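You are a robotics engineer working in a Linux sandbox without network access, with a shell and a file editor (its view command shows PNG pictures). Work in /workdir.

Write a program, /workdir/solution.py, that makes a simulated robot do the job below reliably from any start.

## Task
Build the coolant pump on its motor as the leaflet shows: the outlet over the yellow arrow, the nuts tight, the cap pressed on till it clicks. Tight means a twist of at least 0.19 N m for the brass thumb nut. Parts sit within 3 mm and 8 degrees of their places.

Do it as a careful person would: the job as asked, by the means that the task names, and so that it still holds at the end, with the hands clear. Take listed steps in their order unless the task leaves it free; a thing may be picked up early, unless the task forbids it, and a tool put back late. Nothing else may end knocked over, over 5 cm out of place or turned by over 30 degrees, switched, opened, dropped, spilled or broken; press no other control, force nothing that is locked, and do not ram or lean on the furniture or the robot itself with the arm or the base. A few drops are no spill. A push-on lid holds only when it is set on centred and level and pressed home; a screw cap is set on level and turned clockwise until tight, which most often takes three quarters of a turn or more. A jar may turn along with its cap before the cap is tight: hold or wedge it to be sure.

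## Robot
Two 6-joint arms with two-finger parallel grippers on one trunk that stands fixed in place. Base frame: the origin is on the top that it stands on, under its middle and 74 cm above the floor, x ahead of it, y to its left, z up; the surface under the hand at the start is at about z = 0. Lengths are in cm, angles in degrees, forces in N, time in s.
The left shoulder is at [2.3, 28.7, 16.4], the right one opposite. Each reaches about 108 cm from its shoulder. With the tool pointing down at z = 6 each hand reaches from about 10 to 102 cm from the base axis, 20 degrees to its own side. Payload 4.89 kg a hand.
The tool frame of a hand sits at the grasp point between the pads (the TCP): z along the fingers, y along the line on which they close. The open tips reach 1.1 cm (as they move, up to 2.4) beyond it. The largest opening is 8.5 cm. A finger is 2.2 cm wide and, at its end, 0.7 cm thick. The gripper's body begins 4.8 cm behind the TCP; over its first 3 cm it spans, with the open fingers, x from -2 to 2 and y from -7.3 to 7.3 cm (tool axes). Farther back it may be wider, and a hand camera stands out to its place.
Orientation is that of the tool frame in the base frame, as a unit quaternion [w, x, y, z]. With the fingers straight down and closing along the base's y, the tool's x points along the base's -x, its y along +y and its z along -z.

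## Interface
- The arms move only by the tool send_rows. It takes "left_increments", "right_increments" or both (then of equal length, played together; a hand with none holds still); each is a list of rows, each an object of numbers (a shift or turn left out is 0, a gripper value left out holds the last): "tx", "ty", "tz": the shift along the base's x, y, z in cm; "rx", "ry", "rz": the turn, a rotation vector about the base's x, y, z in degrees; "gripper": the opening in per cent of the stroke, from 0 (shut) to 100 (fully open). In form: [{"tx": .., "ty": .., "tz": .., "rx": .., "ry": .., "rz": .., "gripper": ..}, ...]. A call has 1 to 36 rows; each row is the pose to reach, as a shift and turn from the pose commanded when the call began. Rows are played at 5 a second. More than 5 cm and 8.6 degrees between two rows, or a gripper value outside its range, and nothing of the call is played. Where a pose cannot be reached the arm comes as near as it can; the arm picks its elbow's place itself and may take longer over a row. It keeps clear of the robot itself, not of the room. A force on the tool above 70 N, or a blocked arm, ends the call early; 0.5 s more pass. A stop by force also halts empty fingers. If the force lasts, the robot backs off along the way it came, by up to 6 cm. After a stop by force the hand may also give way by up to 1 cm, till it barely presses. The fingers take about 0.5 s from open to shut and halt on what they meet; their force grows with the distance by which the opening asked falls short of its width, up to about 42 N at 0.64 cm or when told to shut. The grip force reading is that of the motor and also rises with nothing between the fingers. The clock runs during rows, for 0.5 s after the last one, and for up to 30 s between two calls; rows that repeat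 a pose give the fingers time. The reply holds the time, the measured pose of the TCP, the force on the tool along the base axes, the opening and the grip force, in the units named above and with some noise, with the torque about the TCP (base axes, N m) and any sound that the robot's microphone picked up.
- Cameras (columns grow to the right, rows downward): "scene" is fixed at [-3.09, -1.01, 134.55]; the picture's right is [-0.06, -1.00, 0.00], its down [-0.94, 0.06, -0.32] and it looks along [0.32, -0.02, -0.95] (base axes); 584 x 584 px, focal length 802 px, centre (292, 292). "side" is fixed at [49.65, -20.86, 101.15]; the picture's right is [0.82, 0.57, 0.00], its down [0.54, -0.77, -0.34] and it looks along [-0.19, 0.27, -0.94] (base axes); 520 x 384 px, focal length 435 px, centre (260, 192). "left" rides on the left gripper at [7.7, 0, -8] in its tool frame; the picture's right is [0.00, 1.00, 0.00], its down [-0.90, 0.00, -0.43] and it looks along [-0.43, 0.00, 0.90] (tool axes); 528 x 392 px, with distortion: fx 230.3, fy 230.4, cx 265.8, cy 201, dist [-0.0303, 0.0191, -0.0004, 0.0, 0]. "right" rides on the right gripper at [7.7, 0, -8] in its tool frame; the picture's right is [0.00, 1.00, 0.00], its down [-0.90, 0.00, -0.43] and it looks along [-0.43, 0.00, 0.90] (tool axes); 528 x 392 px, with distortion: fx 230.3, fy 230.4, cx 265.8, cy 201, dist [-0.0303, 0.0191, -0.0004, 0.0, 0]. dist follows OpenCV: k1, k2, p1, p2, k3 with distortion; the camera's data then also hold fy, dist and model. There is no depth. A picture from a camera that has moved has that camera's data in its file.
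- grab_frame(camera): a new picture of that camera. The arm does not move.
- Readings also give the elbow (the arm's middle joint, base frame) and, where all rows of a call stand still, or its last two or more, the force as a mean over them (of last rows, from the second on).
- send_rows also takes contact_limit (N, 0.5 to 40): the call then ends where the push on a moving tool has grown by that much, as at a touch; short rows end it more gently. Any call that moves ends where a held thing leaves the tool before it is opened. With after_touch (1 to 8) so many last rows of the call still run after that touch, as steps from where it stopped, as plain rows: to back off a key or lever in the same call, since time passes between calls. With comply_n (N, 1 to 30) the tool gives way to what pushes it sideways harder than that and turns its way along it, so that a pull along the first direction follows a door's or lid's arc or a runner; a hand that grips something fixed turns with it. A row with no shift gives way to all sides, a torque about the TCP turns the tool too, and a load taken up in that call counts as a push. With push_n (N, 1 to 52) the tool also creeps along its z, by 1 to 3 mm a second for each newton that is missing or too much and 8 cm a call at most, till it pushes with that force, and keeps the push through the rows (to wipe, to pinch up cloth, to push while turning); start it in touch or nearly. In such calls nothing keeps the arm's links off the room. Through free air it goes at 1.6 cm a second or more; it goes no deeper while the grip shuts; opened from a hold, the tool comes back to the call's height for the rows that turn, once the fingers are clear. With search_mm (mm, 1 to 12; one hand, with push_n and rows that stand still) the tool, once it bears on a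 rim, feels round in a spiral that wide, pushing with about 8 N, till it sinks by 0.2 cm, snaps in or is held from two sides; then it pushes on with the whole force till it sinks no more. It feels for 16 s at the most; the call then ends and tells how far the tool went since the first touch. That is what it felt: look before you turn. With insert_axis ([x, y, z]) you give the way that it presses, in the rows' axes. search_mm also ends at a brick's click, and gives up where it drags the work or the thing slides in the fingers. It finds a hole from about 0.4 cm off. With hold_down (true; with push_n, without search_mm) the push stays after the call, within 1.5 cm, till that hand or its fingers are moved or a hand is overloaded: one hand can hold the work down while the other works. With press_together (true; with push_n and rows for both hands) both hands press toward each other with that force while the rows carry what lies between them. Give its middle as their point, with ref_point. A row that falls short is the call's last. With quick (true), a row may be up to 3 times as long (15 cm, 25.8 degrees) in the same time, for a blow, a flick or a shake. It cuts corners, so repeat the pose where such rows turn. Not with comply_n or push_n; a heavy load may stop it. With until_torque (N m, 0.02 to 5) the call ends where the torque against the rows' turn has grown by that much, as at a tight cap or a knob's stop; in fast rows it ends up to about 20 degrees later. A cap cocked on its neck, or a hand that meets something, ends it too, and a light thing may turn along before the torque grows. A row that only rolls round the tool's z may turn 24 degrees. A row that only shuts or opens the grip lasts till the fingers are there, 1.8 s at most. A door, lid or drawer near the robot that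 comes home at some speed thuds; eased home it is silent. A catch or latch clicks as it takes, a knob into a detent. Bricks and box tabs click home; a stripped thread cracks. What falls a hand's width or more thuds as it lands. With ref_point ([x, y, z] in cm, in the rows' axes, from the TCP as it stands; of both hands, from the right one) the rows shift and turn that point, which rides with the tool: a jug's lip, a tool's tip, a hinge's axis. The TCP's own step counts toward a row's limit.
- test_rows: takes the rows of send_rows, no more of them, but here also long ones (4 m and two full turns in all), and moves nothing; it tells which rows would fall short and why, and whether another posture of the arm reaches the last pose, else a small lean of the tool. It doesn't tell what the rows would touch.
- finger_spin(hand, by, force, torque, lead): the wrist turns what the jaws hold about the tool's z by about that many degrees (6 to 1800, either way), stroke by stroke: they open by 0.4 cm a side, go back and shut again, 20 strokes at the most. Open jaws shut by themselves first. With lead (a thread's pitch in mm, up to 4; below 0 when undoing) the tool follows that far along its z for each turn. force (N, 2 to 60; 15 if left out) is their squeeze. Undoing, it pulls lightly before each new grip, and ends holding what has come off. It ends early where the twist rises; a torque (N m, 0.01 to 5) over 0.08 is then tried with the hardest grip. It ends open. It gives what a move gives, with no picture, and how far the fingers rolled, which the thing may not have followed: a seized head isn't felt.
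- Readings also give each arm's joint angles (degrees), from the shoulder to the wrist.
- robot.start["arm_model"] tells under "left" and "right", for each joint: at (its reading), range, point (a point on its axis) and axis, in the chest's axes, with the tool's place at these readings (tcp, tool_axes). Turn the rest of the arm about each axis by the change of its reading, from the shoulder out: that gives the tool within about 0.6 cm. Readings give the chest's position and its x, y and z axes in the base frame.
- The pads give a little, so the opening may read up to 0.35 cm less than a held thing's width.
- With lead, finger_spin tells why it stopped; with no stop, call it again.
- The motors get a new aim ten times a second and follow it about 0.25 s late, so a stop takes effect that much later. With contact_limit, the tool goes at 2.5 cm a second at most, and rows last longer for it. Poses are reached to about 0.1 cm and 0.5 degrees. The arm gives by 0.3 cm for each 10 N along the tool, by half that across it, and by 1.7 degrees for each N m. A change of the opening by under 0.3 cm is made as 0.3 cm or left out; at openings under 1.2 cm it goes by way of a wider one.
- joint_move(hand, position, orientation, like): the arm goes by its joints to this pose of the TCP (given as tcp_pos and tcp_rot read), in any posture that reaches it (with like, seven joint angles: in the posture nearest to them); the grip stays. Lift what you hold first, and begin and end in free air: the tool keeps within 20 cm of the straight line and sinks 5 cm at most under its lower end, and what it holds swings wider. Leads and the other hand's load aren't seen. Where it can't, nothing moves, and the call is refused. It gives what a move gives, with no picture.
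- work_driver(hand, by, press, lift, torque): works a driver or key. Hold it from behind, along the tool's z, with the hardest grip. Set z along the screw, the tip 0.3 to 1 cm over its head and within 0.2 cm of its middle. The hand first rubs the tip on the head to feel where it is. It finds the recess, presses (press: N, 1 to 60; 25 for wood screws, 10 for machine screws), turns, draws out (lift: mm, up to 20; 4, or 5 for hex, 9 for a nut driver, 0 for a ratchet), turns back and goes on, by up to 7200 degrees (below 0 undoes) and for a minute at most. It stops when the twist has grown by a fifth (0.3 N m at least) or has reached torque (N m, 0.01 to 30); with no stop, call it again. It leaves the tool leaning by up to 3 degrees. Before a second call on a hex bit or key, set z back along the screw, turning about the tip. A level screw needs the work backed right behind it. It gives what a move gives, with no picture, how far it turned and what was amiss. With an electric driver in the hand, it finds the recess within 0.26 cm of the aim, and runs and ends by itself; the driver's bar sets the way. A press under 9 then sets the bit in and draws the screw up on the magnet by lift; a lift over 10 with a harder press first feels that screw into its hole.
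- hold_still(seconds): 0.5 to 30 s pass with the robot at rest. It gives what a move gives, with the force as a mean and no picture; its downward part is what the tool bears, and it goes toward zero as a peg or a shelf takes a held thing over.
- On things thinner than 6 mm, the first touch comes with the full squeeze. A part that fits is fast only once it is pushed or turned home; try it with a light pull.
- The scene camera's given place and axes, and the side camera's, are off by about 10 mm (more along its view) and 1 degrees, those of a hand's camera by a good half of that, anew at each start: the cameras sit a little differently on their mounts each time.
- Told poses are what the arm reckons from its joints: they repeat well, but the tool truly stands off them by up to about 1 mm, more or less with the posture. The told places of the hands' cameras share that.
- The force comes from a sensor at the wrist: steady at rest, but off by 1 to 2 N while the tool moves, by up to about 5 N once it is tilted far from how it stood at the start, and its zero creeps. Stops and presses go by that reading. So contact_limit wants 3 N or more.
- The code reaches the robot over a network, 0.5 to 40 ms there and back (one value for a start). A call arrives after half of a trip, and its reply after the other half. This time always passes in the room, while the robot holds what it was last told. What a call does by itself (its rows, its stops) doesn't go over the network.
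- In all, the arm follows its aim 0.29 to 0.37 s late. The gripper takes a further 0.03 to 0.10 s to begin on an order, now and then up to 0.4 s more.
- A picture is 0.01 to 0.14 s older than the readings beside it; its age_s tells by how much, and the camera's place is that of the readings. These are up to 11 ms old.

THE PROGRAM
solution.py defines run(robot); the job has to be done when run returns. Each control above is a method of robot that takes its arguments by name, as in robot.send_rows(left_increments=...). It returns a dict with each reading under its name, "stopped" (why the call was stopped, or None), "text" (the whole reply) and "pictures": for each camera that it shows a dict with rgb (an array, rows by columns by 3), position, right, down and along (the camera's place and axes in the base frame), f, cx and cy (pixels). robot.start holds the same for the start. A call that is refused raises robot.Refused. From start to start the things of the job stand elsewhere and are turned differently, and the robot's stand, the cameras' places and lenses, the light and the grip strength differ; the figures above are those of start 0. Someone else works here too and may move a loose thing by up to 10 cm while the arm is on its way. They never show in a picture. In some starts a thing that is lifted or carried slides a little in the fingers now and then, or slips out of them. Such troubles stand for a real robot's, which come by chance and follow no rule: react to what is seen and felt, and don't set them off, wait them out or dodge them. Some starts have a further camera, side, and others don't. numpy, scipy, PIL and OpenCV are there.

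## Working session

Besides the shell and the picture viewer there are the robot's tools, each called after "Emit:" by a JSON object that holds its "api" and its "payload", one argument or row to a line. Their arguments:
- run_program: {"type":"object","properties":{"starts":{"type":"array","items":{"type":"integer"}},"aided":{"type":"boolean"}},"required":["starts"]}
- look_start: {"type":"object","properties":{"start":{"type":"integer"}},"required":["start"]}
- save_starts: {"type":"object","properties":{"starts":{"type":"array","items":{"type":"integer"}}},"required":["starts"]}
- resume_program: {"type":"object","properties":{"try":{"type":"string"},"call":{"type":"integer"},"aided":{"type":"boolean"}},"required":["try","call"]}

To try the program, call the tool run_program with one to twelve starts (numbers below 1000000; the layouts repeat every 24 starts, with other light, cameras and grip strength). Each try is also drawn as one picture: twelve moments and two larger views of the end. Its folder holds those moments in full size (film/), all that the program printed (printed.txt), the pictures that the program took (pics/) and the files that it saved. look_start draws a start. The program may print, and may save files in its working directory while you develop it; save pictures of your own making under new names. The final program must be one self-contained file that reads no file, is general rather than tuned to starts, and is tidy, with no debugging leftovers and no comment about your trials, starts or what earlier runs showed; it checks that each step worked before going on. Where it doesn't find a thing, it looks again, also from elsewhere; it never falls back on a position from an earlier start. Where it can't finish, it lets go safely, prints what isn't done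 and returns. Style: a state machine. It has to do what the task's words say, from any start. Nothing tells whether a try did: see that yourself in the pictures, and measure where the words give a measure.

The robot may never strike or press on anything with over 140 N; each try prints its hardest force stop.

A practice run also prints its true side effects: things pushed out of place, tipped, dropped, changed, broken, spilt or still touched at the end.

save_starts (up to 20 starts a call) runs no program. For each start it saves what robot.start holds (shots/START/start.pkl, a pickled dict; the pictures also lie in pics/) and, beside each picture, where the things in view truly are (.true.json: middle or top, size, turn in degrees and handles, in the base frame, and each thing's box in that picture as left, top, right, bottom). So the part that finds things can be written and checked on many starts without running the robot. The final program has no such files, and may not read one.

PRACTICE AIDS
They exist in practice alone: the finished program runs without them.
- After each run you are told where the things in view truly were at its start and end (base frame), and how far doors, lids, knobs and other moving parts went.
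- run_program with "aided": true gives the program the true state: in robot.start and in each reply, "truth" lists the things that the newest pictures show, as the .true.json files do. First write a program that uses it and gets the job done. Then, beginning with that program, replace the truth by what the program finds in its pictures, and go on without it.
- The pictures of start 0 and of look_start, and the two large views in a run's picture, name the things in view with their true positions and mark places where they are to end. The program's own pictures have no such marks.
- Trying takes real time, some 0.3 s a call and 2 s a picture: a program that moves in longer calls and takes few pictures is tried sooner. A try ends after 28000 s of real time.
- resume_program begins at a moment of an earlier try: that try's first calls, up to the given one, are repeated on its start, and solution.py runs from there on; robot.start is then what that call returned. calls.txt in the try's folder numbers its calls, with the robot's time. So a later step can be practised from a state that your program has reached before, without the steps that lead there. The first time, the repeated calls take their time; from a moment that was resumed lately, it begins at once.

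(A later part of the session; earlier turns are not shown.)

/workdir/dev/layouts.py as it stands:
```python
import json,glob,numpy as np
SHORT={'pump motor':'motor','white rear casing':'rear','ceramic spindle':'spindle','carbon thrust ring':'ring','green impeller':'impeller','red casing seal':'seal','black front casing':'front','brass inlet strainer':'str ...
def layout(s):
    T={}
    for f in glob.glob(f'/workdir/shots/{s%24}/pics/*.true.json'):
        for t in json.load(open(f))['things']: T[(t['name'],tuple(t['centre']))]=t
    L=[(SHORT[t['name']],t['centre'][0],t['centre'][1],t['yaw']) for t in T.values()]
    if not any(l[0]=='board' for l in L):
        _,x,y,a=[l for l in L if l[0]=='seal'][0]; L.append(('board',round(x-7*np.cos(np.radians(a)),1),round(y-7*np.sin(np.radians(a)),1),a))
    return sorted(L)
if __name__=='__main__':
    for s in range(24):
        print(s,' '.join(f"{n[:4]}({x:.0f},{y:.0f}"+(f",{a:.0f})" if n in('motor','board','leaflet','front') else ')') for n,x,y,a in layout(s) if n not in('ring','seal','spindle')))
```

```bash
cd /workdir; cat src/g_job.py
```

```text
# ---------------------------------------------------------------- the job

class Job:
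    """The state machine. Each state is a method that returns the next one."""
    OUTLOOKS = ((30, 9, 0), (30, 9, 65), (24, 14, 120), (24, 14, -70), (14, 13, -165))
    HOVER = 20.
    PATIENCE = 8

    def __init__(self, robot):
        self.cell = Cell(robot)
        self.table = Table(self.cell)
        self.hand = self.cell.hands[0]
        self.part = self.held = self.source = self.holder = None
        self.calibrated = set()
        self.surveys = self.setbacks = 0

    def run(self, state=None):
        state = state or self.survey
        while state:
            try:
                state = state()
            except Setback as setback:
                print(f'Setback: {setback}.')
                self.setbacks += 1
                state = self.recover if self.setbacks <= self.PATIENCE else self.give_up

    # ------------------------------------------------------------ helpers

    def use(self, hand):
        """Makes room for a hand by parking the other."""
        hand.other.park()
        self.hand = hand

    def room(self, hand, poses, width, ignore=()):
        """Least clearance of a hand in some poses while the other is parked."""
        joints = [hand.arm.solve(*pose) for pose in poses]
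        if any(posture is None for posture in joints):
            return -np.inf
        return self.cell.clearance(hand, np.array(joints), width, ignore, hand.other.parked()).min()

    def roll_needed(self, hand, pose):
        return abs(hand.arm.solve(*pose)[5] - hand.joints[5])

    def sight_pump(self, screens=(), view=None):
        """Measures the pump from where the hand is."""
        view = view or self.hand.look()
        if not any(self.table.measure(self.table.pump, view, span, screens) for span in (0, 4)):
            raise Setback('the pump is not where it was')
        return view

    def views_from(self, poses, width=STROKE):
        """Yields the views from those of the poses that the hand can get to."""
        for pose in poses:
            if self.hand.reaches(pose, 1.5):
                self.hand.travel(*pose, width=None if self.hand.shut else width)
                yield self.hand.look()

    def come_over_pump(self, width, yaws=range(0, 360, 30)):
        """Brings a hand upright over the pump, the one at work if it can."""
        poses = [(at_height(self.table.pump.pos, self.HOVER + 4), pointing(yaw)) for yaw in yaws]
        for hand in (self.hand, self.hand.other):
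            clear = [pose for pose in poses if self.room(
                hand, [pose, (pose[0] - 8 * UP, pose[1])], width, ('pump',)) > 0]
            if clear:
                self.use(hand)
                return hand.travel(*min(clear, key=lambda pose: self.roll_needed(hand, pose)), width)
        raise Setback('no hand gets over the pump')

    def refine_camera(self):
        """Corrects the camera's mount on close views of the pump from all round."""
        pump = self.table.pump
        poses = [(pump.pos + (23.5 + 4 * (k % 2)) * UP, pointing(pump.yaw + 72 * k)) for k in range(5)]
        views = [self.sight_pump(view=view) for view in self.views_from(poses, 5)]
        if views:
            fit([pump], views, mount_freedom=np.array([0.1, 0.1, 0.15, 0.15, 0.15, 0.15]))
        self.calibrated.add(self.hand)

    def withdraw(self):
        """Lifts the hand clear of the table and of the pump."""
        hand, pump = self.hand, self.table.pump
        near = pump and norm((hand.aim[0] - pump.pos)[:2]) < 9
        if hand.aim[0][2] < (self.HOVER + 3 if near else 10):
            hand.line(at_height(hand.aim[0], self.HOVER + 3.2 if near else 10.5), step=2)

    def release(self, stage):
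        """Opens the fingers a little and leaves the part."""
        hand, part = self.hand, self.part
        hand.load, self.held, part.stage = hand.load[:0], None, stage
        hand.set_width(max(part.width + 0.8, 1.25))
        self.withdraw()

    def advance(self, part, stage):
        part.stage, self.setbacks = stage, 0
        self.table.pump.shape = self.table.pump_shape()
        self.table.update()

    # ------------------------------------------------------------ finding and choosing

    def survey(self):
        """Looks over the whole table with both hands, from other places each time."""
        shift, veer = polar(6 * bool(self.surveys), 180 + 100 * self.surveys), 35 * self.surveys
        self.surveys += 1
        if not self.table.sheet:
            for hand in self.cell.hands:
                hand.line(at_height(hand.aim[0], max(hand.aim[0][2], 40)))
        worker, views = self.hand, []
        for hand in self.cell.hands:
            self.use(hand)
            views += self.views_from([(np.array([x, hand.side * y, 40.]) + shift,
                                       pointing(hand.side * yaw + veer))
                                      for x, y, yaw in self.OUTLOOKS])
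        if self.held:
            self.use(worker)
        self.table.survey(views)
        if self.table.missing():
            raise Setback(f'not found: {", ".join(self.table.missing())}')
        return self.choose

    def search(self):
        """Looks round the place where the hand is for things that have moved."""
        centre, yaw = at_height(self.hand.aim[0], 28), heading(-self.hand.aim[1][:, 0])
        views = list(self.views_from([(centre, pointing(yaw + 90 * k)) for k in range(4)]))
        if views:
            self.table.review(views, centre)
        return self.choose

    def choose(self):
        table = self.table
        if table.missing():
            return self.survey
        self.part = next((part for part in table.parts if part.stage < FITTED), table.parts[-1])
        if self.part.shape is STRAINER and any(nut.stage < FAST for nut in table.nuts):
            return self.run_down
        return (self.pick, self.place, self.check, self.press_cap, self.finish)[self.part.stage]

    # ------------------------------------------------------------ taking and placing

    def grips(self, part):
        """Tool poses that take a part."""
        thing, reach = part.thing, finger_reach(part.width)
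        pitches = (0, 12, -12, 24, -24, 36, -36)
        if part.shape is SEAL:
            yaws = self.table.board.yaw + np.array([0, 180])
            places = [(yaw, polar(side * 2.63, yaw + 90)) for yaw in yaws for side in (-1, 1)]
        else:
            places = [(thing.yaw + yaw, 0 * UP) for yaw in range(0, 360, 15)]
        for pitch, (yaw, offset) in itertools.product(pitches, places):
            rot = pointing(yaw, pitch)
            tip = max(thing.pos[2] + part.tip, 0.1 + 1.1 * abs(rot[2, 0]))
            yield at_height(thing.pos + offset, tip) - reach * rot[:, 2], rot

    def placings(self, hand, part, held):
        """Tool poses that hold a part at its release, with their clearance."""
        pump = self.table.pump
        for yaw in (0,) if part.shape is FRONT else range(0, 360, 15):
            pos, rot = held.tool_for(pump.point(at_height(part.seat, part.release)),
                                     turn('z', pump.yaw + yaw))
            above = pos + (self.HOVER - part.release) * UP, rot
            yield self.room(hand, [(pos, rot), above], part.width + 1, ('pump',)), (pos, rot)

    def plan_grip(self, part):
        """The hand and the pose that take a part best and can also put it in its place."""
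        options = []
        ignore = ('table', part.name) + ('board',) * bool(part.home)
        screens = POST + self.cell.solids['pump']
        for hand, (pos, rot) in itertools.product(self.cell.hands, self.grips(part)):
            room = self.room(hand, [(pos, rot), (pos + 6 * UP, rot)], part.width + 1.4, ignore)
            if room > 0:
                lean = np.degrees(np.arcsin(abs(rot[2, 0])))
                eyes = [pos + rot @ hand.mount.place + rise * UP for rise in (0, 6)]
                hidden = np.mean([np.any([solid.hides(part.thing.hull(), eye) for solid in screens], 0)
                                  for eye in eyes])
                merit = (min(room, 2) - lean / 15 - 4 * hidden + 0.5 * (hand is self.hand)
                         - self.roll_needed(hand, (pos, rot)) / 1000)
                options.append((merit, hand, (pos, rot)))
        for _, hand, pose in sorted(options, key=lambda option: -option[0]):
            held = part.thing.seen_from(*pose)
            if any(room > 0.2 for room, _ in self.placings(hand, part, held)):
                return hand, pose
        raise Setback(f'no hand can take the {part.name}')

    def pick(self):
        part, table = self.part, self.table
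        hand, (pos, rot) = self.plan_grip(part)
        self.use(hand)
        if hand not in self.calibrated:
            self.refine_camera()
        offset = pos - part.thing.pos
        hand.travel(at_height(pos, max(10.5, pos[2] + 4.5)), rot, part.width + 1.4)
        view = hand.look()
        if part.home and table.measure(table.board, view):
            table.place_board_parts()
        if not table.measure(part.thing, view, 0 if part.home else 2.5):
            raise Setback(f'the {part.name} is not where it was')
        hand.line(at_height(part.thing.pos + offset, hand.aim[0][2]))
        if hand.line(part.thing.pos + offset, step=0.5, contact_limit=8):
            raise Setback(f'the fingers met something at the {part.name}')
        if not table.measure(part.thing, hand.look()):
            raise Setback(f'the {part.name} is not between the fingers')
        if norm(part.thing.pos + offset - hand.pose[0]) > 0.08:
            hand.settle(part.thing.pos + offset)
        hand.set_width(0)
        if abs(hand.width - part.width) > 0.2:
            raise Setback(f'the {part.name} is not gripped as planned')
        if part.shape.round:
            part.thing.rot = turn('z', heading(rot[:, 1]) - 90)
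        self.held = part.thing.seen_from(*hand.pose)
        self.held.pos[1] = np.sign(self.held.pos[1]) * 2.535 if part.shape is SEAL else 0
        part.thing, part.home, part.stage, self.source = None, None, HELD, hand.aim
        table.update()
        centre = self.held.point(part.shape.height / 2 * UP)
        hand.load = np.array([[*centre, np.hypot(part.shape.radius, part.shape.height / 2)]])
        hand.rise(5, step=1.5)
        return self.place

    def sight_load(self, view):
        """Measures how the part lies in the fingers."""
        thing = self.held.carried(view.tcp, view.rot)
        share, = fit([thing], [view], np.array([0.2, 0.2, 0.02, 1, 1, 2]))
        if share < 0.22:
            raise Setback(f'the {self.part.name} is not in the fingers')
        self.held = thing.seen_from(view.tcp, view.rot)

    def place(self):
        part, hand, pump = self.part, self.hand, self.table.pump
        self.sight_load(hand.look())
        load, hand.load = hand.load, hand.load[:0]
        _, (pos, rot) = max(self.placings(hand, part, self.held), key=lambda option: (
            min(option[0], 1) - (option[0] > 0 and self.roll_needed(hand, option[1]) / 2000)))
        hand.load = load
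        yaw = self.held.carried(pos, rot).yaw - pump.yaw

        def tool_at(z):
            return self.held.tool_for(pump.point(at_height(part.seat, z)), turn('z', pump.yaw + yaw))

        hand.travel(*tool_at(self.HOVER))
        for z in (part.entry + 0.8, part.entry + 0.4):
            self.sight_load(self.sight_pump([self.held.carried(*hand.pose)]))
            pos, rot = tool_at(z)
            hand.line(at_height(pos, hand.aim[0][2]), rot)
            if hand.line(pos, step=0.5, contact_limit=6):
                raise Setback(f'the {part.name} met something over the pump')
        self.insert(tool_at(part.entry + 0.4)[0], tool_at(part.release)[0][2],
                    1.3 if part.shape is CAP else 0.15)
        if part.shape is CAP:
            part.seat[2] = self.held.carried(*hand.pose).pos[2]
        self.release(PLACED)
        return self.check

    def insert(self, start, depth, slack):
        """Lowers the held part to a depth; where it catches, tries a little to each side."""
        hand = self.hand
        for k, radius in enumerate([0] + [0.07] * 4 + [0.14] * 6):
            hand.settle(start + polar(radius, heading(hand.aim[1][:, 1]) + 90 + 137.5 * k))
            height = np.inf
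            while hand.pose[0][2] < height - 0.1:
                height = hand.pose[0][2]
                hand.lower(depth - 0.05)
                if hand.pose[0][2] < depth + slack:
                    return
                hand.line(hand.pose[0] + 0.03 * UP)
            hand.line(at_height(hand.aim[0], start[2]), step=1)
        raise Setback(f'the {self.part.name} does not go in')

    def inspect(self, part, freedom):
        """Measures a part on the pump, from other sides if need be, in the motor's frame."""
        pump = self.table.pump
        for attempt in range(4):
            if attempt or norm(self.hand.aim[0] - pump.point(at_height(part.seat, 23))) > 4:
                yaw = heading(-self.hand.aim[1][:, 0]) + 90 * bool(attempt)
                self.come_over_pump(5, yaw + np.arange(0, 181, 30))
            view = self.sight_pump([Thing(part.shape, pump.point(part.seat), pump.rot)])
            thing = Thing(part.shape, pump.point(part.seat), pump.rot)
            if confirm(thing, view, [pump], freedom=freedom):
                return thing.seen_from(pump.pos, pump.rot)
        part.stage = LOOSE
        raise Setback(f'the {part.name} is not on the pump')

    def centre_seal(self, attempt):
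        """Strokes a seal that hangs on the casing's rim into its place, with both fingers."""
        pump = self.table.pump
        self.come_over_pump(7, pump.yaw + 60 * attempt + np.array([0, 180]))
        hand = self.hand
        self.sight_pump()
        hand.settle(at_height(pump.pos, 17.5))
        if not hand.lower(13.2 + finger_reach(5.7)):
            hand.set_width(5.65)
            hand.set_width(7)
        self.withdraw()

    def check(self):
        part = self.part
        if part.shape is SEAL:
            for attempt in itertools.count():
                seal = self.inspect(part, np.array([0.3, 0.3, 0.1, 5, 5, 0]))
                self.note('seal', seal.pos, seal.tilt)
                if seal.tilt < 2.5 and norm(seal.pos[:2]) < 0.12:
                    break
                if attempt == 6:
                    raise Setback('the seal does not lie flat')
                self.centre_seal(attempt)
        else:
            self.note('seat', self.inspect(part, np.array([0.04, 0.04, 0.1, 0.5, 0.5, 2])).pos - part.seat)
        self.advance(part, FITTED)
        return self.choose

    # ------------------------------------------------------------ nuts

    def nut_grip(self, nut):
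        return self.table.pump.point(at_height(nut.seat, 16.75 + finger_reach(nut.width)))

    def roll_room(self, hand, nut, other):
        """Angles of the last joint over a nut, the postures there, and their clearance."""
        found = [hand.arm.solve(self.nut_grip(nut), pointing(yaw)) for yaw in (0, 180)]
        joints = next((posture for posture in found if posture is not None), None)
        if joints is None:
            return np.zeros((23, 6)), np.full(23, -np.inf)
        postures = np.array([np.r_[joints[:5], hand.side * roll] for roll in range(165, -166, -15)])
        return postures, self.cell.clearance(hand, postures, 3.3, ('pump', 'stud of ' + nut.name),
                                             other)

    def reach_nut(self, nut, posture):
        """Sets the open fingers round a nut on its stud."""
        hand = self.hand
        rot = hand.arm.pose(posture)[1]
        hand.travel(self.nut_grip(nut) + 4 * UP, rot, 3.3)
        self.sight_pump()
        hand.settle(self.nut_grip(nut) + 2 * UP)
        if hand.lower(self.nut_grip(nut)[2]):
            raise Setback(f'the fingers met something at {nut.name}')

    def run_down(self):
        """Screws the nuts down in turn until each begins to bear."""
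        loose = [nut for nut in self.table.nuts if nut.stage < FAST]
        for limit, nut in itertools.product((5.2 * 360, 3 * 360), loose):
            options = []
            for hand in self.cell.hands:
                postures, room = self.roll_room(hand, nut, hand.other.parked())
                spans, _ = ndimage.label(room > 0.4)
                if spans.any():
                    span = postures[spans == np.bincount(spans)[1:].argmax() + 1]
                    options.append((len(span) + 4 * (hand is self.hand), hand, span))
            if not options:
                raise Setback(f'no hand can turn {nut.name}')
            _, hand, span = max(options, key=lambda option: option[0])
            self.use(hand)
            self.reach_nut(nut, span[0])
            stroke = 15. * (len(span) - 1)
            for turned in np.arange(0, limit, stroke):
                if turned:
                    hand.send([{}] + hand.roll_rows(-stroke, lead=0.1), 3.3)
                bears = hand.send([{}] + hand.roll_rows(stroke, lead=0.1), 0, until_torque=0.09)
                if abs(hand.width - nut.width) > 0.2:
                    raise Setback(f'{nut.name} is not between the fingers')
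                if bears:
                    break
            hand.set_width(3.3)
            hand.rise(4)
            nut.seat[2] = 16.15
            self.table.pump.shape = self.table.pump_shape()
        return self.tighten

    def holds(self, nut, spare):
        """Ways to hold the pump, by its inlet or a nut still loose, while a nut is tightened."""
        pump = self.table.pump
        anchors = [(pump.pos, 'inlet')] + [(pump.point(other.seat), other.name) for other in spare]
        for holder, (point, name), yaw, pitch, flip in itertools.product(
                self.cell.hands, anchors, range(0, 360, 20), (55, 42), (0, 180)):
            rot = pointing(yaw, pitch) @ turn('z', flip)
            pos = at_height(point, 17.45) - 2 * rot[:, 2]
            room = self.room(holder, [(pos, rot), (pos - 5 * rot[:, 2], rot)], 3.6,
                             ('pump', 'stud of ' + name))
            if room > 0:
                gap, posture = self.working_room(holder, (pos, rot), nut)
                yield min(2 * room, gap, 1.5) - 0.2 * (name != 'inlet') - flip / 1000, holder, (pos, rot), name

    def working_room(self, holder, pose, nut):
        """The clearest posture for a short stroke on a nut beside the holding hand."""
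        postures, room = self.roll_room(holder.other, nut, holder.arm.solve(*pose))
        room = np.lib.stride_tricks.sliding_window_view(room, 4).min(-1)
        return room.max(), postures[room.argmax()]

    def take_hold(self, holder, pose):
        pump, (pos, rot) = self.table.pump, pose
        grip = pump.local(pos)
        self.use(holder)
        holder.travel(pos - 5 * rot[:, 2], rot, 3.6)
        self.sight_pump()
        holder.settle(pump.point(grip) - 3 * rot[:, 2])
        if holder.line(pump.point(grip), step=0.4, contact_limit=5):
            raise Setback('the holding hand met something')
        holder.set_width(0)
        if not 1.9 < holder.width < 2.7:
            raise Setback('the pump is not held')
        self.holder, self.hand = holder, holder.other

    def let_go_of_pump(self):
        holder, self.holder = self.holder, None
        if holder:
            holder.set_width(3.6)
            holder.line(holder.aim[0] - 5 * holder.aim[1][:, 2], step=2)
            self.use(holder)

    def tighten(self):
        """Tightens the nuts while the other hand holds the pump, the hardest to reach first."""
        loose = [nut for nut in self.table.nuts if nut.stage < FAST]
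        loose.sort(key=lambda nut: max((hold[0] for hold in self.holds(nut, [])), default=-9))
        anchor = None
        for k, nut in enumerate(loose):
            if not self.holder or anchor == nut.name or self.working_room(
                    self.holder, self.holder.aim, nut)[0] < 1:
                self.let_go_of_pump()
                merit, holder, pose, anchor = max(self.holds(nut, loose[k + 1:]),
                                                  key=lambda hold: hold[0], default=(-9,) * 4)
                self.note('hold', nut.name, merit, anchor)
                if merit < -0.8:
                    raise Setback(f'the pump cannot be held for {nut.name}')
                self.take_hold(holder, pose)
            self.reach_nut(nut, self.working_room(self.holder, self.holder.aim, nut)[1])
            self.turn_tight(nut)
        self.let_go_of_pump()
        return self.choose

    def turn_tight(self, nut):
        """Short strokes, until the twist is well over the 0.19 N m that make a nut tight."""
        hand, peaks = self.hand, []
        while len(peaks) < 16:
            self.cell.call('hold_still', seconds=0.5)
            zero, turned, twists = hand.reading('ft_torque')[2], 0., [0.]
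            hand.set_width(0)
            if abs(hand.width - nut.width) > 0.2:
                raise Setback(f'{nut.name} is not between the fingers')
            while turned < 44 and twists[-1] < 0.29:
                step = min(np.clip(60 * (0.34 - twists[-1]), 5, 15), 45 - turned)
                hand.send(hand.roll_rows(step))
                turned += step
                twists.append(hand.reading('ft_torque')[2] - zero)
            peaks.append(max(twists))
            self.note('twist', twists)
            if peaks[-1] >= 0.29 or sum(peak > 0.235 for peak in peaks) >= 4:
                hand.set_width(3.3)
                self.advance(nut, FAST)
                return hand.rise(4)
            hand.send([{}] + hand.roll_rows(-turned), 3.3)
        raise Setback(f'{nut.name} does not get tight')

    # ------------------------------------------------------------ the cap

    def press_cap(self):
        pump, cap = self.table.pump, self.part
        self.come_over_pump(3)
        hand = self.hand
        self.sight_pump()
        top = cap.seat[2] + CAP.height + finger_reach(0)
        hand.set_width(0)
        hand.settle(at_height(pump.pos, top + 0.8))
        hand.lower(top - 0.3)
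        for force in (15, 25, 35, 45, 52):
            hand.send([{}] * 5, push_n=force)
            self.note(self.cell.reply['text'].replace('\n', ' | '), list(self.cell.reply))
            if 'click' in self.cell.reply['text']:
                break
        hand.rise(1)
        hand.lower(top - 1.5, 3)
        hand.rise(4)
        hand.set_width(5)
        self.sight_pump()
        self.advance(cap, FAST)
        return self.choose

    # ------------------------------------------------------------ setbacks and the end

    def recover(self):
        """Gets the hands clear, and then finds out how things stand."""
        hand, part, pump = self.hand, self.part, self.table.pump
        if self.held and hand.width < part.width / 2:
            over = pump and norm((hand.pose[0] - pump.pos)[:2]) < 6
            self.release(PLACED if over else LOOSE)
            if over:
                return self.check
        elif hand.shut and not self.held:
            hand.set_width(min(hand.width + 0.9, STROKE))
        self.withdraw()
        self.let_go_of_pump()
        if self.held and self.setbacks % 3 == 0:
            return self.put_back
        return self.search if self.table.sheet else self.survey

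    def put_back(self):
        """Returns the held part to where it was taken, to be gripped anew."""
        hand, (pos, rot) = self.hand, self.source
        hand.travel(at_height(pos, max(10.5, pos[2] + 4.5)), rot)
        hand.line(pos + 1.5 * UP)
        hand.lower(pos[2])
        self.part.thing = self.held.carried(*hand.pose)
        self.release(LOOSE)
        self.table.update()
        return self.choose

    def give_up(self):
        with suppress(Setback):
            self.recover()
        with suppress(Setback):
            if self.held:
                self.put_back()
        for part in self.table.parts:
            if part.stage < FITTED:
                print(f'Not done: the {part.name} is not fitted.')
            elif part.stage < FAST and part.shape in (NUT, CAP):
                print(f'Not done: the {part.name} is not made fast.')

    def finish(self):
        self.hand.rise(8)
        print('The pump is built.')

    def note(self, *things):
        pass


def run(robot):
    Job(robot).run()
```

```bash
cd /workdir; cat dev/devrun.py dev/ed.py dev/offline.py dev/exp1.py; ls runs; ls tmp
```

```text
"""Development wrapper: logs, checkpoints, resume."""
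import sys,pickle,time,io,traceback,os,glob
import numpy as np
import pump as P
np.set_printoptions(suppress=True,precision=2,linewidth=200)
SH={k:v for k,v in vars(P).items() if isinstance(v,P.Shape)}
SN={id(v):k for k,v in SH.items()}
TN=dict(MOTOR='pump motor',REAR='white rear casing',SPINDLE='ceramic spindle',RING='carbon thrust ring',IMPELLER='green impeller',SEAL='red casing seal',FRONT='black front casing',STRAINER='brass inlet strainer',NUT='brass thumb nut',CAP='orange inlet cap',BOARD='pump parts board')
class Pk(pickle.Pickler):
    def persistent_id(s,o):
        if isinstance(o,P.Shape) and id(o) in SN: return SN[id(o)]
        if isinstance(o,Spy): return 'robot'
class Un(pickle.Unpickler):
    robot=None
    def persistent_load(s,k): return s.robot if k=='robot' else SH[k]
def f(x):
    if isinstance(x,(float,np.floating)): return f'{x:.2f}'
    if isinstance(x,(list,tuple)): return '['+' '.join(map(f,x))+']'
    if isinstance(x,np.ndarray): return f(x.tolist())
    return str(x)
class Spy:
    def __init__(s,robot):
        s.r=robot; s.start=robot.start; s.Refused=robot.Refused; s.n=0; s.t=0; s.truth=robot.start.get('truth'); s.out=open('log.txt','w',buffering=1); s.t0=time.time()
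    def log(s,*a): print(f'{s.n:4d} {s.t:6.1f}',*map(f,a),file=s.out)
    def __getattr__(s,name):
        def call(**k):
            try: r=getattr(s.r,name)(**k)
            finally: s.n+=1
            s.t=r.get('time_s',s.t)
            if r.get('pictures') and r.get('truth'): s.truth=r['truth']
            if name not in('grab_frame','test_rows'):
                h='left' if 'left_increments' in k or k.get('hand')=='left' else 'right' if name!='hold_still' else getattr(s,'last','left'); s.last=h
                rows=k.get(h+'_increments',[]); o={a:b for a,b in k.items() if 'increments' not in a}
                extra=[l for l in r['text'].splitlines() if any(w in l.lower() for w in('sound','heard','click','thud','crack','micro','short'))]
                s.log('   >',h[0],len(rows),{a:round(b,2) for a,b in rows[-1].items() if abs(b)>.005} if rows else name,o or '',r[h+'_tcp_pos'],'F',r[h+'_ft_force'],'Tz',r[h+'_ft_torque'][2],'w',r[h+'_gripper_width'],(r['stopped'] or '')[:60],*extra)
                if 'left the' in (r['stopped'] or ''): s.log('TEXT',r['text'].replace('\n',' | '))
            elif name=='test_rows' and 'fall short' in r['text']: s.log('   test',r['text'][:200].replace('\n',' '))
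            return r
        return call
    def true(s,shape,pos):
        n=TN.get(SN.get(id(shape),'MOTOR')); T=s.truth['things'] if isinstance(s.truth,dict) else s.truth
        c=[t for t in T or [] if t['name']==n]
        if not c: return ''
        t=min(c,key=lambda t:np.linalg.norm(np.array(t['centre'])-pos)); p=np.array(t['centre'],float); y=t['yaw']
        if n=='pump motor': p-=P.turn('z',y)@[-.65,.55,0]; y+=30
        if 'front' in n: p-=P.turn('z',y)@[.54,1.11,0]; y+=30
        return f"true {p[0]:.2f} {p[1]:.2f} z{t['foot_top_z']} yaw {y:.0f} tilt {t['tilt']}"
def setup(robot):
    spy=Spy(robot); rec=[]
    fit0,search0,look0=P.fit,P.Plan.search,P.Hand.look
    def fit(things,views,*a,**k):
        before=[t.pos.copy() for t in things]; q=fit0(things,views,*a,**k)
        for t,b,x in zip(things,before,q): spy.log('  fit',SN.get(id(t.shape),'PUMP'),f'{len(views)}v q',x,t.pos,'moved',t.pos-b,'yaw',t.yaw,'tilt',t.tilt,spy.true(t.shape,t.pos))
        if k.get('mount_freedom') is not None: spy.log('  mounts',*[m.error for m in dict.fromkeys(v.mount for v in views)])
        return q
    def search(self,shape,*a,**k):
        r=search0(self,shape,*a,**k); spy.log('  search',SN.get(id(shape),'PUMP'),*[f'{s:.2f}@{t.pos[0]:.1f},{t.pos[1]:.1f}' for s,t in r]); return r
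    def look(self):
        v=look0(self); spy.log('  look',self.name)
        d=dict(vars(v)); d.pop('smooth'); d.pop('logs'); d.pop('fingers'); d['mount']=dict(vars(v.mount)); d['truth']=spy.truth
        os.makedirs('views',exist_ok=True); pickle.dump(d,open(f'views/{spy.n:04d}.pkl','wb')); return v
    cm0=P.colour_match
    def cm(t,*a,**k):
        r=cm0(t,*a,**k); spy.log('  colour',SN.get(id(t.shape),'PUMP'),r); return r
    P.colour_match=cm
    P.fit,P.Plan.search,P.Hand.look=fit,search,look
    P.Job.note=lambda self,*a:spy.log('  note',*a)
    def wrap(name):
        m=getattr(P.Job,name)
        def g(self):
            spy.log('STATE',name,self.part.name if self.part else '',self.hand.name,f'real {time.time()-spy.t0:.0f}')
            os.makedirs('ck',exist_ok=True); Pk(open(f'ck/{spy.n:04d}_{name}.pkl','wb')).dump({k:(v.__name__ if callable(v) else v) for k,v in vars(self).items()})
            if STOP and STOP(self,name): raise SystemExit
            try: return m(self)
            except P.Setback as e: spy.log('SETBACK',e,'|',spy.true(self.part.shape,self.hand.pose[0]) if self.part else ''); raise
        g.__name__=name; setattr(P.Job,name,g)
    for name in STATES:
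        if hasattr(P.Job,name): wrap(name)
    return spy
STATES='survey choose pick place check run_down tighten press_cap search finish give_up recover put_back set_upright mend'.split()
STOP=None
def run(robot,resume=None,body=None):
    spy=setup(robot)
    try:
        if resume:
            fn,=glob.glob(f'/workdir/runs/{resume}*.pkl'); u=Un(open(fn,'rb')); u.robot=spy
            job=P.Job.__new__(P.Job); vars(job).update(u.load()); spy.n=int(os.path.basename(fn)[:4])
            if body: body(job,spy)
            else: job.run(getattr(job,os.path.basename(fn)[5:-4]))
        elif body: body(P.Job(spy),spy)
        else: P.Job(spy).run()
    except SystemExit: pass
    except Exception:
        spy.log(traceback.format_exc()); print(traceback.format_exc().splitlines()[-1])
    spy.log('END',f'real {time.time()-spy.t0:.0f}')
def sub(p,a,b,c=1):
    p='/workdir/'+p; s=open(p).read(); assert s.count(a)>=1,(p,a); open(p,'w').write(s.replace(a,b) if c==0 else s.replace(a,b,c))
def cut(p,a,b,new):
    """Replaces the text from a up to (not including) b."""
    p='/workdir/'+p; s=open(p).read(); i=s.index(a); j=s.index(b,i+1) if b else len(s); open(p,'w').write(s[:i]+new+s[j:])
import sys,pickle,glob,time; sys.path[:0]=['/workdir/dev','/workdir/tmp']
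from pump import *
from layouts import layout
from mont import mont
np.set_printoptions(suppress=True,precision=3,linewidth=170)
class Fake:
    Refused=RuntimeError
    def __init__(s,start): s.start=start
    def grab_frame(s,camera): return dict(pictures={camera:s.pic})
def load(path):
    D=pickle.load(open(path,'rb')); r=Fake(D['start']); cell=Cell(r); V=[]
    for d in D['shots']:
        cell.reply=d['reply']; r.pic=d['picture']
        V.append(next(h for h in cell.hands if h.name==d['hand']).look())
    return cell,V
def surveys(pat='0*'):
    for f in sorted(glob.glob(f'/workdir/runs/{pat}/survey.pkl')): yield int(f.split('start')[1].split('/')[0]),f
def bgr(v): return np.ascontiguousarray(v.rgb[:,:,::-1])
def truth(s,n):
    o=[]
    for m,x,y,a in layout(s):
        if m==n:
            p=np.array([x,y,0.])
            if n=='motor': p=p-turn('z',a)@[-.65,.55,0]; a+=30
            if n=='front': p=p-turn('z',a)@[.54,1.11,0]; a+=30
            o.append((p,a))
    return o
def overlay(v,things,screens=(),S=4,box=None):
    im=cv2.resize(bgr(v),None,fx=S,fy=S,interpolation=cv2.INTER_CUBIC); allp=[]
    for th in things:
        p,sl,off,st=trace(th,v,1.5,[o for o in screens if o is not th])
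        px=v.project(p); allp.append(px)
        for q,o,s_ in zip(px,off,st):
            cv2.circle(im,tuple(np.int32((q+0.5)*S-0.5+0.5)),1,(0,255,0) if s_>.5 and abs(o)<.6 else (0,0,255),-1)
    if box is None:
        P=np.vstack(allp)
        if not len(P): return im[:10,:10]
        box=np.r_[np.maximum(P.min(0)-12,0),P.max(0)+12]
    x0,y0,x1,y1=np.int32(np.array(box)*S)
    return im[y0:y1,x0:x1]
def view(run,n):
    d=pickle.load(open(f'/workdir/runs/{run}/views/{n:04d}.pkl','rb')); v=View.__new__(View); m=Mount.__new__(Mount); vars(m).update(d['mount']); vars(v).update(d); v.mount=m
    v.smooth=cv2.GaussianBlur(v.rgb.astype(np.float32),(0,0),0.55); v.logs=np.log(v.smooth+4); v.fingers=finger_solids(v.width); return v
def vnums(run): return sorted(int(f[-8:-4]) for f in glob.glob(f'/workdir/runs/{run}/views/*.pkl'))
TN=dict(MOTOR='pump motor',REAR='white rear casing',SPINDLE='ceramic spindle',RING='carbon thrust ring',IMPELLER='green impeller',SEAL='red casing seal',FRONT='black front casing',STRAINER='brass inlet strainer',NUT='brass thumb nut',CAP='orange inlet cap',BOARD='pump parts board')
def true_things(v,key):
    T=v.truth['things'] if isinstance(v.truth,dict) else v.truth; o=[]
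    for t in T:
        if t['name']==TN[key]:
            p=np.array(t['centre'],float); y=t['yaw']; p[2]=t['foot_top_z'][0]
            if key=='MOTOR': p-=turn('z',y)@[-.65,.55,0]; y+=30
            if key=='FRONT': p-=turn('z',y)@[.54,1.11,0]; y+=30
            o.append(Thing(globals()[key],p,turn('z',y)))
    return o
def show(ims,cols=3,out='/workdir/tmp/o.png',w=None):
    if w: ims=[cv2.resize(i,None,fx=w/max(i.shape[:2]),fy=w/max(i.shape[:2]),interpolation=cv2.INTER_AREA if max(i.shape[:2])>w else cv2.INTER_CUBIC) for i in ims]
    mont(ims,out,cols)
import numpy as np, pump as P
from pump import *
def body(job,spy):
    t=job.table; nut=t.nuts[0]
    merit,holder,pose,anchor=max(job.holds(nut,t.nuts[1:]),key=lambda h:h[0]); job.take_hold(holder,pose)
    hand=job.hand
    post,room=job.roll_room(hand,nut,holder.arm.solve(*holder.aim))
    radial=heading(t.pump.point(nut.seat)-t.pump.pos)
    off=[(heading(hand.arm.pose(p)[1][:,0])-radial+90)%180-90 for p in post]
    spy.log('room',room.round(1),'off',np.round(off))
    job.reach_nut(nut,job.working_room(holder,holder.aim,nut)[1])
    def yaw():
        hand.look(); return spy.true(NUT,t.pump.point(nut.seat))
    def window(steps,tag):
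        job.cell.call('hold_still',seconds=.5); z=hand.reading('ft_torque')[2]; hand.set_width(0); g=hand.reading('grasp_force'); T=[]
        for s in steps: hand.send(hand.roll_rows(s)); T.append(hand.reading('ft_torque')[2]-z)
        hand.send([{}]+hand.roll_rows(-sum(steps)),3.3); spy.log('RES',tag,'grip',g,T,yaw())
    spy.log('RES start',yaw())
    for k in range(6): window([15]*3,'tip')
    window([5]*9,'fine')
    for T in (.22,.26,.3):
        r=hand.send([{}]+hand.roll_rows(45,step=5),0,until_torque=T); a=hand.joints[5]; hand.set_width(3.3); hand.aim=hand.pose
        spy.log('RES until',T,r,yaw()); hand.roll_to(job.working_room(holder,holder.aim,nut)[1][5])
    for k in range(2):
        r=job.cell.call('finger_spin',hand=hand.name,by=40,force=60,torque=.4); spy.log('RES spin',r['text'][r['text'].index('chest axes')+60:].replace('\n',' | '),yaw())
        hand.aim=hand.pose; hand.set_width(3.3); hand.roll_to(job.working_room(holder,holder.aim,nut)[1][5])
    window([15]*3,'tip')
    z0=hand.aim[0][2]
    hand.lower(z0-.55); spy.log('RES z',hand.pose[0][2]-z0)
    for k in range(2): window([15]*3,'deeper')
    hand.line(at_height(hand.aim[0],z0+3))
    ok=[i for i in range(len(post)-2) if room[i:i+3].min()>.2 and max(abs(off[i]),abs(off[i+2]))<30]
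    spy.log('RES tangential',ok)
    if ok:
        hand.roll_to(post[ok[0]][5]); hand.line(at_height(hand.aim[0],z0+1)); hand.lower(z0-2); spy.log('RES z',hand.pose[0][2]-z0)
        for k in range(3): window([10]*3,'deep')
003_start0
004_start0
005_start0
006_start0
007_start24
008_start0
009_start0
010_start0
011_start0
012_start0
013_start0
014_start0
015_start0
016_start0
017_start0
018_start0
019_start0
020_start0
021_start0
022_start0
022_start1
022_start2
022_start9
023_start0
023_start14
023_start16
023_start17
023_start18
023_start20
023_start21
023_start23
023_start3
023_start4
023_start8
023_start9
024_start0
024_start1
024_start18
025_start0
025_start1
025_start18
025_start21
026_start0
026_start18
026_start21
027_start1
027_start10
027_start11
027_start12
027_start2
027_start3
027_start4
027_start5
027_start6
027_start7
027_start8
027_start9
028_start2
__pycache__
a.py
b.py
ba.py
ba2.py
c.py
calT_005.pkl
cal_005.pkl
e.py
fit_board.png
fit_cap.png
fit_front.png
fit_impeller.png
fit_nut.png
fit_rear.png
fit_strainer.png
found_0.pkl
found_14.pkl
found_16.pkl
found_17.pkl
found_18.pkl
found_3.pkl
found_4.pkl
found_8.pkl
found_9.pkl
leaf.png
m0.png
m1.png
m2.png
m3.png
mont.py
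motor.py
o.png
o1.png
o1.txt
o2.png
o2.txt
ov.py
parts.py
resurvey.py
sh.py
slides.py
src_026
stats.py
sv.py
tw.py
```

View /workdir/start0/pics/000_scene.png

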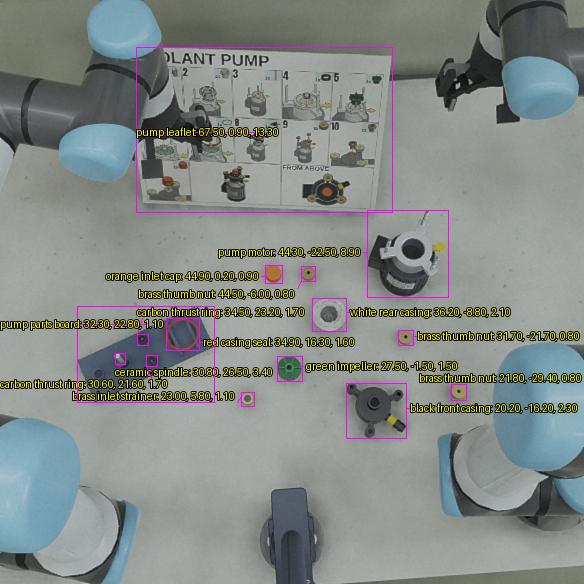

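```bash
cd /workdir; ls runs/027_start2 runs/027_start2/ck; grep -n "RES\|STATE" runs/028_start2/log.txt | cut -c1-250 | head -40; tail -30 runs/027_start2/log.txt | cut -c1-220
```

```text
runs/027_start2:
calls.txt
ck
film
film.png
log.txt
pics
printed.txt
solution.py
views

runs/027_start2/ck:
0000_survey.pkl
0044_choose.pkl
0044_pick.pkl
0073_place.pkl
0086_check.pkl
0087_choose.pkl
0087_pick.pkl
0095_place.pkl
0110_check.pkl
0111_choose.pkl
0111_pick.pkl
0119_place.pkl
0133_check.pkl
0134_choose.pkl
0134_pick.pkl
0142_place.pkl
0155_check.pkl
0156_choose.pkl
0156_pick.pkl
0164_place.pkl
0177_check.pkl
0178_choose.pkl
0178_pick.pkl
0186_place.pkl
0201_check.pkl
0202_choose.pkl
0202_pick.pkl
0213_place.pkl
0227_check.pkl
0228_choose.pkl
0228_pick.pkl
0237_place.pkl
0251_check.pkl
0252_choose.pkl
0252_pick.pkl
0261_place.pkl
0276_check.pkl
0277_choose.pkl
0277_pick.pkl
0285_place.pkl
0298_check.pkl
0299_choose.pkl
0299_run_down.pkl
0390_tighten.pkl
0515_recover.pkl
0520_search.pkl
0534_choose.pkl
0534_run_down.pkl
0593_tighten.pkl
0716_recover.pkl
0721_search.pkl
0735_choose.pkl
0735_run_down.pkl
0790_tighten.pkl
0981_recover.pkl
0986_search.pkl
1001_choose.pkl
1001_run_down.pkl
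1037_tighten.pkl
1158_recover.pkl
1163_search.pkl
1178_choose.pkl
1178_run_down.pkl
1212_tighten.pkl
1438_choose.pkl
1438_pick.pkl
1466_place.pkl
1490_check.pkl
1491_choose.pkl
1491_pick.pkl
1502_place.pkl
1515_check.pkl
1516_choose.pkl
1516_press_cap.pkl
1516_recover.pkl
1516_search.pkl
1531_choose.pkl
1531_press_cap.pkl
1531_recover.pkl
1531_search.pkl
1546_choose.pkl
1546_press_cap.pkl
1546_recover.pkl
1546_search.pkl
1561_choose.pkl
1561_press_cap.pkl
1561_recover.pkl
1561_search.pkl
1576_choose.pkl
1576_press_cap.pkl
1576_recover.pkl
1576_search.pkl
1591_choose.pkl
1591_press_cap.pkl
1591_recover.pkl
1591_search.pkl
1606_choose.pkl
1606_press_cap.pkl
1606_recover.pkl
1606_search.pkl
1621_choose.pkl
1621_press_cap.pkl
1621_recover.pkl
1621_search.pkl
1636_choose.pkl
1636_give_up.pkl
1636_press_cap.pkl
1636_recover.pkl
21: 408  581.8 RES start true 20.70 12.30 z[16.1, 17.6] yaw 90 tilt 0
29: 415  587.6 RES tip grip 21.10 [0.05 0.11 0.10] true 20.70 12.30 z[16.1, 17.6] yaw 89 tilt 0
37: 422  593.5 RES tip grip 20.60 [0.08 0.10 0.12] true 20.70 12.30 z[16.1, 17.6] yaw 88 tilt 0
45: 429  599.4 RES tip grip 20.70 [0.08 0.08 0.13] true 20.70 12.30 z[16.1, 17.6] yaw 88 tilt 0
53: 436  605.2 RES tip grip 21.00 [0.12 0.02 0.16] true 20.70 12.30 z[16.1, 17.6] yaw 87 tilt 0
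61: 443  611.1 RES tip grip 20.60 [0.12 0.01 0.13] true 20.70 12.30 z[16.1, 17.6] yaw 86 tilt 0
69: 450  617.0 RES tip grip 20.50 [0.10 -0.05 0.15] true 20.70 12.30 z[16.1, 17.6] yaw 86 tilt 0
83: 463  627.6 RES fine grip 20.70 [0.21 0.14 0.14 0.09 0.02 -0.02 0.16 0.17 0.19] true 20.70 12.30 z[16.1, 17.6] yaw 84 tilt 0
87: 466  630.0 RES until 0.22 True true 20.70 12.40 z[16.1, 17.6] yaw 83 tilt 0
92: 470  633.1 RES until 0.26 True true 20.70 12.40 z[16.1, 17.6] yaw 83 tilt 0
97: 474  638.4 RES until 0.30 False true 20.80 12.30 z[16.1, 17.6] yaw 81 tilt 0
101: 477  645.4 RES spin 0]] | fingers rolled: 40.0 | strokes: 1 true 20.80 12.30 z[16.1, 17.6] yaw 81 tilt 0
106: 481  654.1 RES spin 0]] | fingers rolled: 40.0 | strokes: 1 true 20.70 12.30 z[16.1, 17.6] yaw 80 tilt 0
116: 490  662.5 RES tip grip 20.70 [0.13 0.05 0.24] true 20.70 12.30 z[16.1, 17.6] yaw 79 tilt 0
118: 491  663.5 RES z -0.51
126: 498  669.3 RES deeper grip 20.70 [0.13 0.04 0.24] true 20.70 12.30 z[16.1, 17.6] yaw 79 tilt 0
134: 505  675.1 RES deeper grip 20.50 [0.17 0.05 0.22] true 20.70 12.30 z[16.1, 17.6] yaw 78 tilt 0
136: 506  675.9 RES tangential [9 10]
140: 509  681.4 RES z -2.00
148: 516  687.2 RES deep grip 20.80 [0.08 0.21 0.14] true 20.70 12.30 z[16.1, 17.6] yaw 78 tilt 0
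156: 523  693.0 RES deep grip 20.80 [-0.09 0.17 0.08] true 20.70 12.30 z[16.1, 17.6] yaw 77 tilt 0
164: 530  699.0 RES deep grip 20.80 [-0.03 0.21 0.14] true 20.70 12.30 z[16.1, 17.6] yaw 77 tilt 0
1614 1813.9    > l 12 {'rz': -270.53}  [19.07 8.13 28.03] F [-0.50 -0.30 0.70] Tz 0.00 w 8.50 
1616 1814.9    > l 2 {'rz': 0.53}  [19.07 8.13 28.02] F [-0.70 -0.80 0.60] Tz 0.00 w 8.50 
1617 1814.9   look left
1618 1816.4    > l 4 {'rz': 89.67}  [19.05 8.13 28.11] F [-0.40 -0.70 0.70] Tz 0.00 w 8.50 
1620 1817.4    > l 2 {'rz': 0.33}  [19.04 8.14 28.11] F [-0.10 -0.50 0.50] Tz 0.00 w 8.50 
1621 1817.4   look left
1621 1817.4   fit PUMP 1v q 0.66 [19.05 8.15 0.00] moved [-0.03 0.01 0.00] yaw 7.74 tilt 0.00 true 19.10 8.15 z[0.0, 17.8] yaw 8 tilt 0
1621 1817.4 STATE choose cap left real 7563
1621 1817.4 STATE press_cap cap left real 7563
1621 1817.4 SETBACK no hand gets over the pump | true 19.10 8.10 z[17.4, 19.2] yaw -94 tilt 0
1621 1817.4 STATE recover cap left real 7563
1621 1817.4 STATE search cap left real 7563
1623 1818.6    > l 2 {}  [19.04 8.13 28.11] F [-0.30 -0.30 0.70] Tz 0.00 w 8.50 
1624 1818.6   look left
1625 1820.0    > l 4 {'rz': 89.37}  [19.03 8.14 28.09] F [-0.10 -0.50 0.90] Tz -0.01 w 8.50 
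1627 1821.1    > l 2 {'rz': 0.63}  [19.03 8.14 28.08] F [-0.20 -0.40 0.80] Tz -0.01 w 8.50 
1628 1821.1   look left
1629 1822.5    > l 4 {'rz': 89.77}  [19.06 8.12 28.07] F [-0.10 -0.40 0.20] Tz 0.01 w 8.50 
1631 1823.5    > l 2 {'rz': 0.23}  [19.06 8.13 28.07] F [0.10 -0.60 0.90] Tz 0.00 w 8.50 
1632 1823.5   look left
1633 1826.5    > l 12 {'rz': -270.83}  [19.01 8.13 28.01] F [-0.30 -0.50 0.90] Tz 0.00 w 8.50 
1635 1827.5    > l 2 {'rz': 0.83}  [19.01 8.13 28.01] F [-0.20 -0.70 0.80] Tz 0.00 w 8.50 
1636 1827.5   look left
1636 1827.5   fit PUMP 1v q 0.63 [19.05 8.17 0.00] moved [0.00 0.02 0.00] yaw 7.92 tilt 0.00 true 19.10 8.15 z[0.0, 17.8] yaw 8 tilt 0
1636 1827.5 STATE choose cap left real 7578
1636 1827.5 STATE press_cap cap left real 7578
1636 1827.5 SETBACK no hand gets over the pump | true 19.10 8.10 z[17.4, 19.2] yaw -94 tilt 0
1636 1827.5 STATE give_up cap left real 7578
1636 1827.5 STATE recover cap left real 7578
1636 1827.5 END real 7578
```

```bash
cd /workdir; for s in 5 8; do grep -B5 -A3 "SETBACK the .* arm fell short" runs/027_start$s/log.txt | cut -c1-220 | head -24; echo; done; sed -n 84,100p runs/028_start2/log.txt | cut -c1-200; grep -h "note twist" runs/027_start{5,7,9}/log.txt | cut -c1-120 | head -50
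```

```text
 428  619.9    > l 1 {'ty': -0.07, 'tz': -0.05}  [15.76 1.86 21.12] F [-0.10 -0.10 0.10] Tz 0.02 w 3.28 
 429  620.9    > l 1 {'tx': 0.01, 'ty': 0.08, 'tz': 0.03}  [15.76 1.88 21.12] F [-0.20 -0.10 0.10] Tz 0.02 w 3.28 
 430  623.0    > l 7 {'tz': -1.97} {'contact_limit': 6.0} [15.79 1.98 19.21] F [-0.20 0.10 0.30] Tz 0.04 w 3.28 
 431  626.4    > l 16 {'tz': -0.09, 'rz': -330.0} {'until_torque': 0.09} [15.77 1.93 19.16] F [-0.40 -0.30 0.70] Tz -0.05 w 2.36 stopped in row 14 (left hand): the torque grew by the amount
 432  627.5    > l 1 {'gripper': 38.82}  [15.77 1.94 19.16] F [0.00 -0.10 0.20] Tz 0.02 w 3.32 
 432  627.5 SETBACK the left arm fell short | true 52.80 25.40 z[0.0, 2.1] yaw -39 tilt 0
 432  627.5 STATE recover strainer left real 1786
 433  628.8    > l 3 {'tz': 4.04}  [15.75 1.94 23.21] F [0.30 -0.30 -0.40] Tz 0.00 w 3.32 
 433  628.8 STATE search strainer left real 1787
--
 480  685.3    > l 7 {'tz': -2.0} {'contact_limit': 6.0} [15.76 1.97 19.17] F [-0.10 -0.10 0.30] Tz 0.06 w 3.36 
 481  686.5    > l 16 {'tz': -0.09, 'rz': -330.0} {'until_torque': 0.09} [15.77 1.97 19.17] F [0.70 0.10 0.30] Tz -0.25 w 2.40 stopped in row 3 (left hand): the torque grew by the amount 
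 482  687.7    > l 1 {'gripper': 38.82}  [15.77 1.98 19.17] F [0.20 -0.30 0.10] Tz 0.03 w 3.32 
 483  688.8    > l 2 {'tz': 4.0}  [15.75 1.97 23.17] F [0.20 0.10 -0.60] Tz 0.01 w 3.32 
 485  690.8    > l 6 {'tx': 2.69, 'ty': -7.32, 'tz': -0.02, 'rx': -0.07, 'ry': -0.09, 'rz': 2.29}  [18.39 -5.36 23.13] F [0.50 0.20 0.00] Tz 0.01 w 3.32 
 485  690.8 SETBACK the left arm fell short | true 52.80 25.40 z[0.0, 2.1] yaw -39 tilt 0
 485  690.8 STATE recover strainer left real 1924
 485  690.8 STATE search strainer left real 1924
 486  694.0    > l 12 {'rx': -0.25, 'ry': 1.51, 'rz': -269.95}  [18.41 -5.33 23.15] F [0.10 0.10 0.00] Tz 0.04 w 3.32 
--
 511  715.0   colour PUMP 0.98
 512  716.4    > l 2 {'ty': -0.03, 'tz': -2.0}  [18.45 -5.38 21.19] F [-0.10 -0.20 0.20] Tz 0.05 w 3.32 
 513  718.5    > l 7 {'tz': -2.0} {'contact_limit': 6.0} [18.46 -5.39 19.16] F [0.50 -0.20 0.10] Tz 0.01 w 3.32 
 514  719.7    > l 16 {'tz': -0.09, 'rz': -330.0} {'until_torque': 0.09} [18.47 -5.39 19.17] F [0.20 0.00 0.70] Tz -0.02 w 2.48 stopped in row 3 (left hand): the torque grew by the amount 

 615  837.6   colour PUMP 1.00
 616  838.9    > l 2 {'tx': 0.02, 'tz': -2.0}  [26.55 -12.02 21.16] F [0.20 0.40 0.90] Tz 0.00 w 3.27 
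 617  841.0    > l 7 {'tz': -2.0} {'contact_limit': 6.0} [26.58 -12.02 19.13] F [0.30 0.30 0.90] Tz -0.03 w 3.27 
 618  842.3    > l 16 {'tz': -0.09, 'rz': -330.0} {'until_torque': 0.09} [26.58 -12.02 19.13] F [0.20 0.20 0.70] Tz 0.03 w 2.43 stopped in row 4 (left hand): the torque grew by the amount 
 619  843.4    > l 1 {'gripper': 38.82}  [26.58 -12.02 19.13] F [0.00 0.50 1.10] Tz 0.00 w 3.34 
 619  843.4 SETBACK the left arm fell short | true 7.90 -6.90 z[0.0, 2.1] yaw 49 tilt 0
 619  843.4 STATE recover strainer left real 2690
 620  844.6    > l 3 {'tz': 4.07}  [26.56 -12.05 23.19] F [0.20 0.70 0.60] Tz -0.01 w 3.34 
 620  844.6 STATE search strainer left real 2692

 464  629.0    > r 11 {'rz': -45.0} {'until_torque': 0.22} [20.64 12.35 19.14] F [-0.20 -0.80 -0.40] Tz -0.02 w 2.42 stopped in row 3 (right hand): the torque grew by the amount
 465  630.0    > r 1 {'gripper': 38.82}  [20.64 12.35 19.13] F [0.00 -0.30 -0.70] Tz -0.02 w 3.33 
 466  630.0   look right
 466  630.0 RES until 0.22 True true 20.70 12.40 z[16.1, 17.6] yaw 83 tilt 0
 467  630.8    > r 1 {'rz': 0.8}  [20.64 12.35 19.13] F [-0.20 -0.30 -0.20] Tz -0.01 w 3.33 
 468  632.1    > r 11 {'rx': 0.07, 'ry': -0.17, 'rz': -45.0} {'until_torque': 0.26} [20.64 12.35 19.13] F [-0.30 -0.70 -0.20] Tz 0.02 w 2.42 stopped in row 4 (right hand): the torque grew by the amoun
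 469  633.1    > r 1 {'gripper': 38.82}  [20.63 12.35 19.13] F [-0.20 -0.50 -0.40] Tz -0.01 w 3.33 
 470  633.1   look right
 470  633.1 RES until 0.26 True true 20.70 12.40 z[16.1, 17.6] yaw 83 tilt 0
 471  634.0    > r 1 {'ry': 0.01, 'rz': 2.0}  [20.63 12.35 19.13] F [-0.20 -0.30 -0.60] Tz 0.02 w 3.33 
 472  637.4    > r 11 {'rx': 0.07, 'ry': -0.17, 'rz': -45.0} {'until_torque': 0.3} [20.66 12.36 19.12] F [0.30 -0.20 -0.20] Tz 0.15 w 2.45 
 473  638.4    > r 1 {'gripper': 38.82}  [20.65 12.36 19.12] F [-0.10 -0.40 -0.40] Tz -0.02 w 3.36 
 474  638.4   look right
 474  638.4 RES until 0.30 False true 20.80 12.30 z[16.1, 17.6] yaw 81 tilt 0
 475  639.4    > r 2 {'rx': -0.18, 'ry': 0.18, 'rz': 45.0}  [20.65 12.36 19.11] F [0.20 -0.30 -0.40] Tz 0.01 w 3.36 
 476  645.4    > r 0 finger_spin {'hand': 'right', 'by': 40, 'force': 60, 'torque': 0.4} [20.77 12.33 19.09] F [-0.20 -0.20 -0.50] Tz -0.01 w 3.64 
 477  645.4   look right
 455  650.7   note twist [0.00 0.00 0.08 0.14]
 461  656.8   note twist [0.00 0.15 0.25 0.34]
 488  694.2   note twist [0.00 0.01 0.05 0.09]
 494  700.7   note twist [0.00 0.15 0.17 0.30]
 521  734.4   note twist [0.00 0.13 0.12 0.15 0.11]
 528  741.5   note twist [0.00 0.13 0.14 0.14 0.14]
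 535  749.4   note twist [0.00 0.12 0.15 0.18 0.15]
 542  756.7   note twist [0.00 0.18 0.18 0.14 0.17]
 549  763.7   note twist [0.00 0.14 0.15 0.16 0.15]
 553  768.1   note twist [0.00 0.33]
 433  633.9   note twist [0.00 0.13 0.14 0.25 0.25]
 437  638.1   note twist [0.00 0.37]
 449  650.3   note twist [0.00 0.34]
 475  690.4   note twist [0.00 0.04 0.05 0.05]
 481  696.3   note twist [0.00 0.05 0.05 0.07]
 487  702.2   note twist [0.00 0.07 0.09 0.09]
 493  708.1   note twist [0.00 0.08 0.10 0.06]
 499  714.1   note twist [0.00 0.16 0.06 0.40]
```

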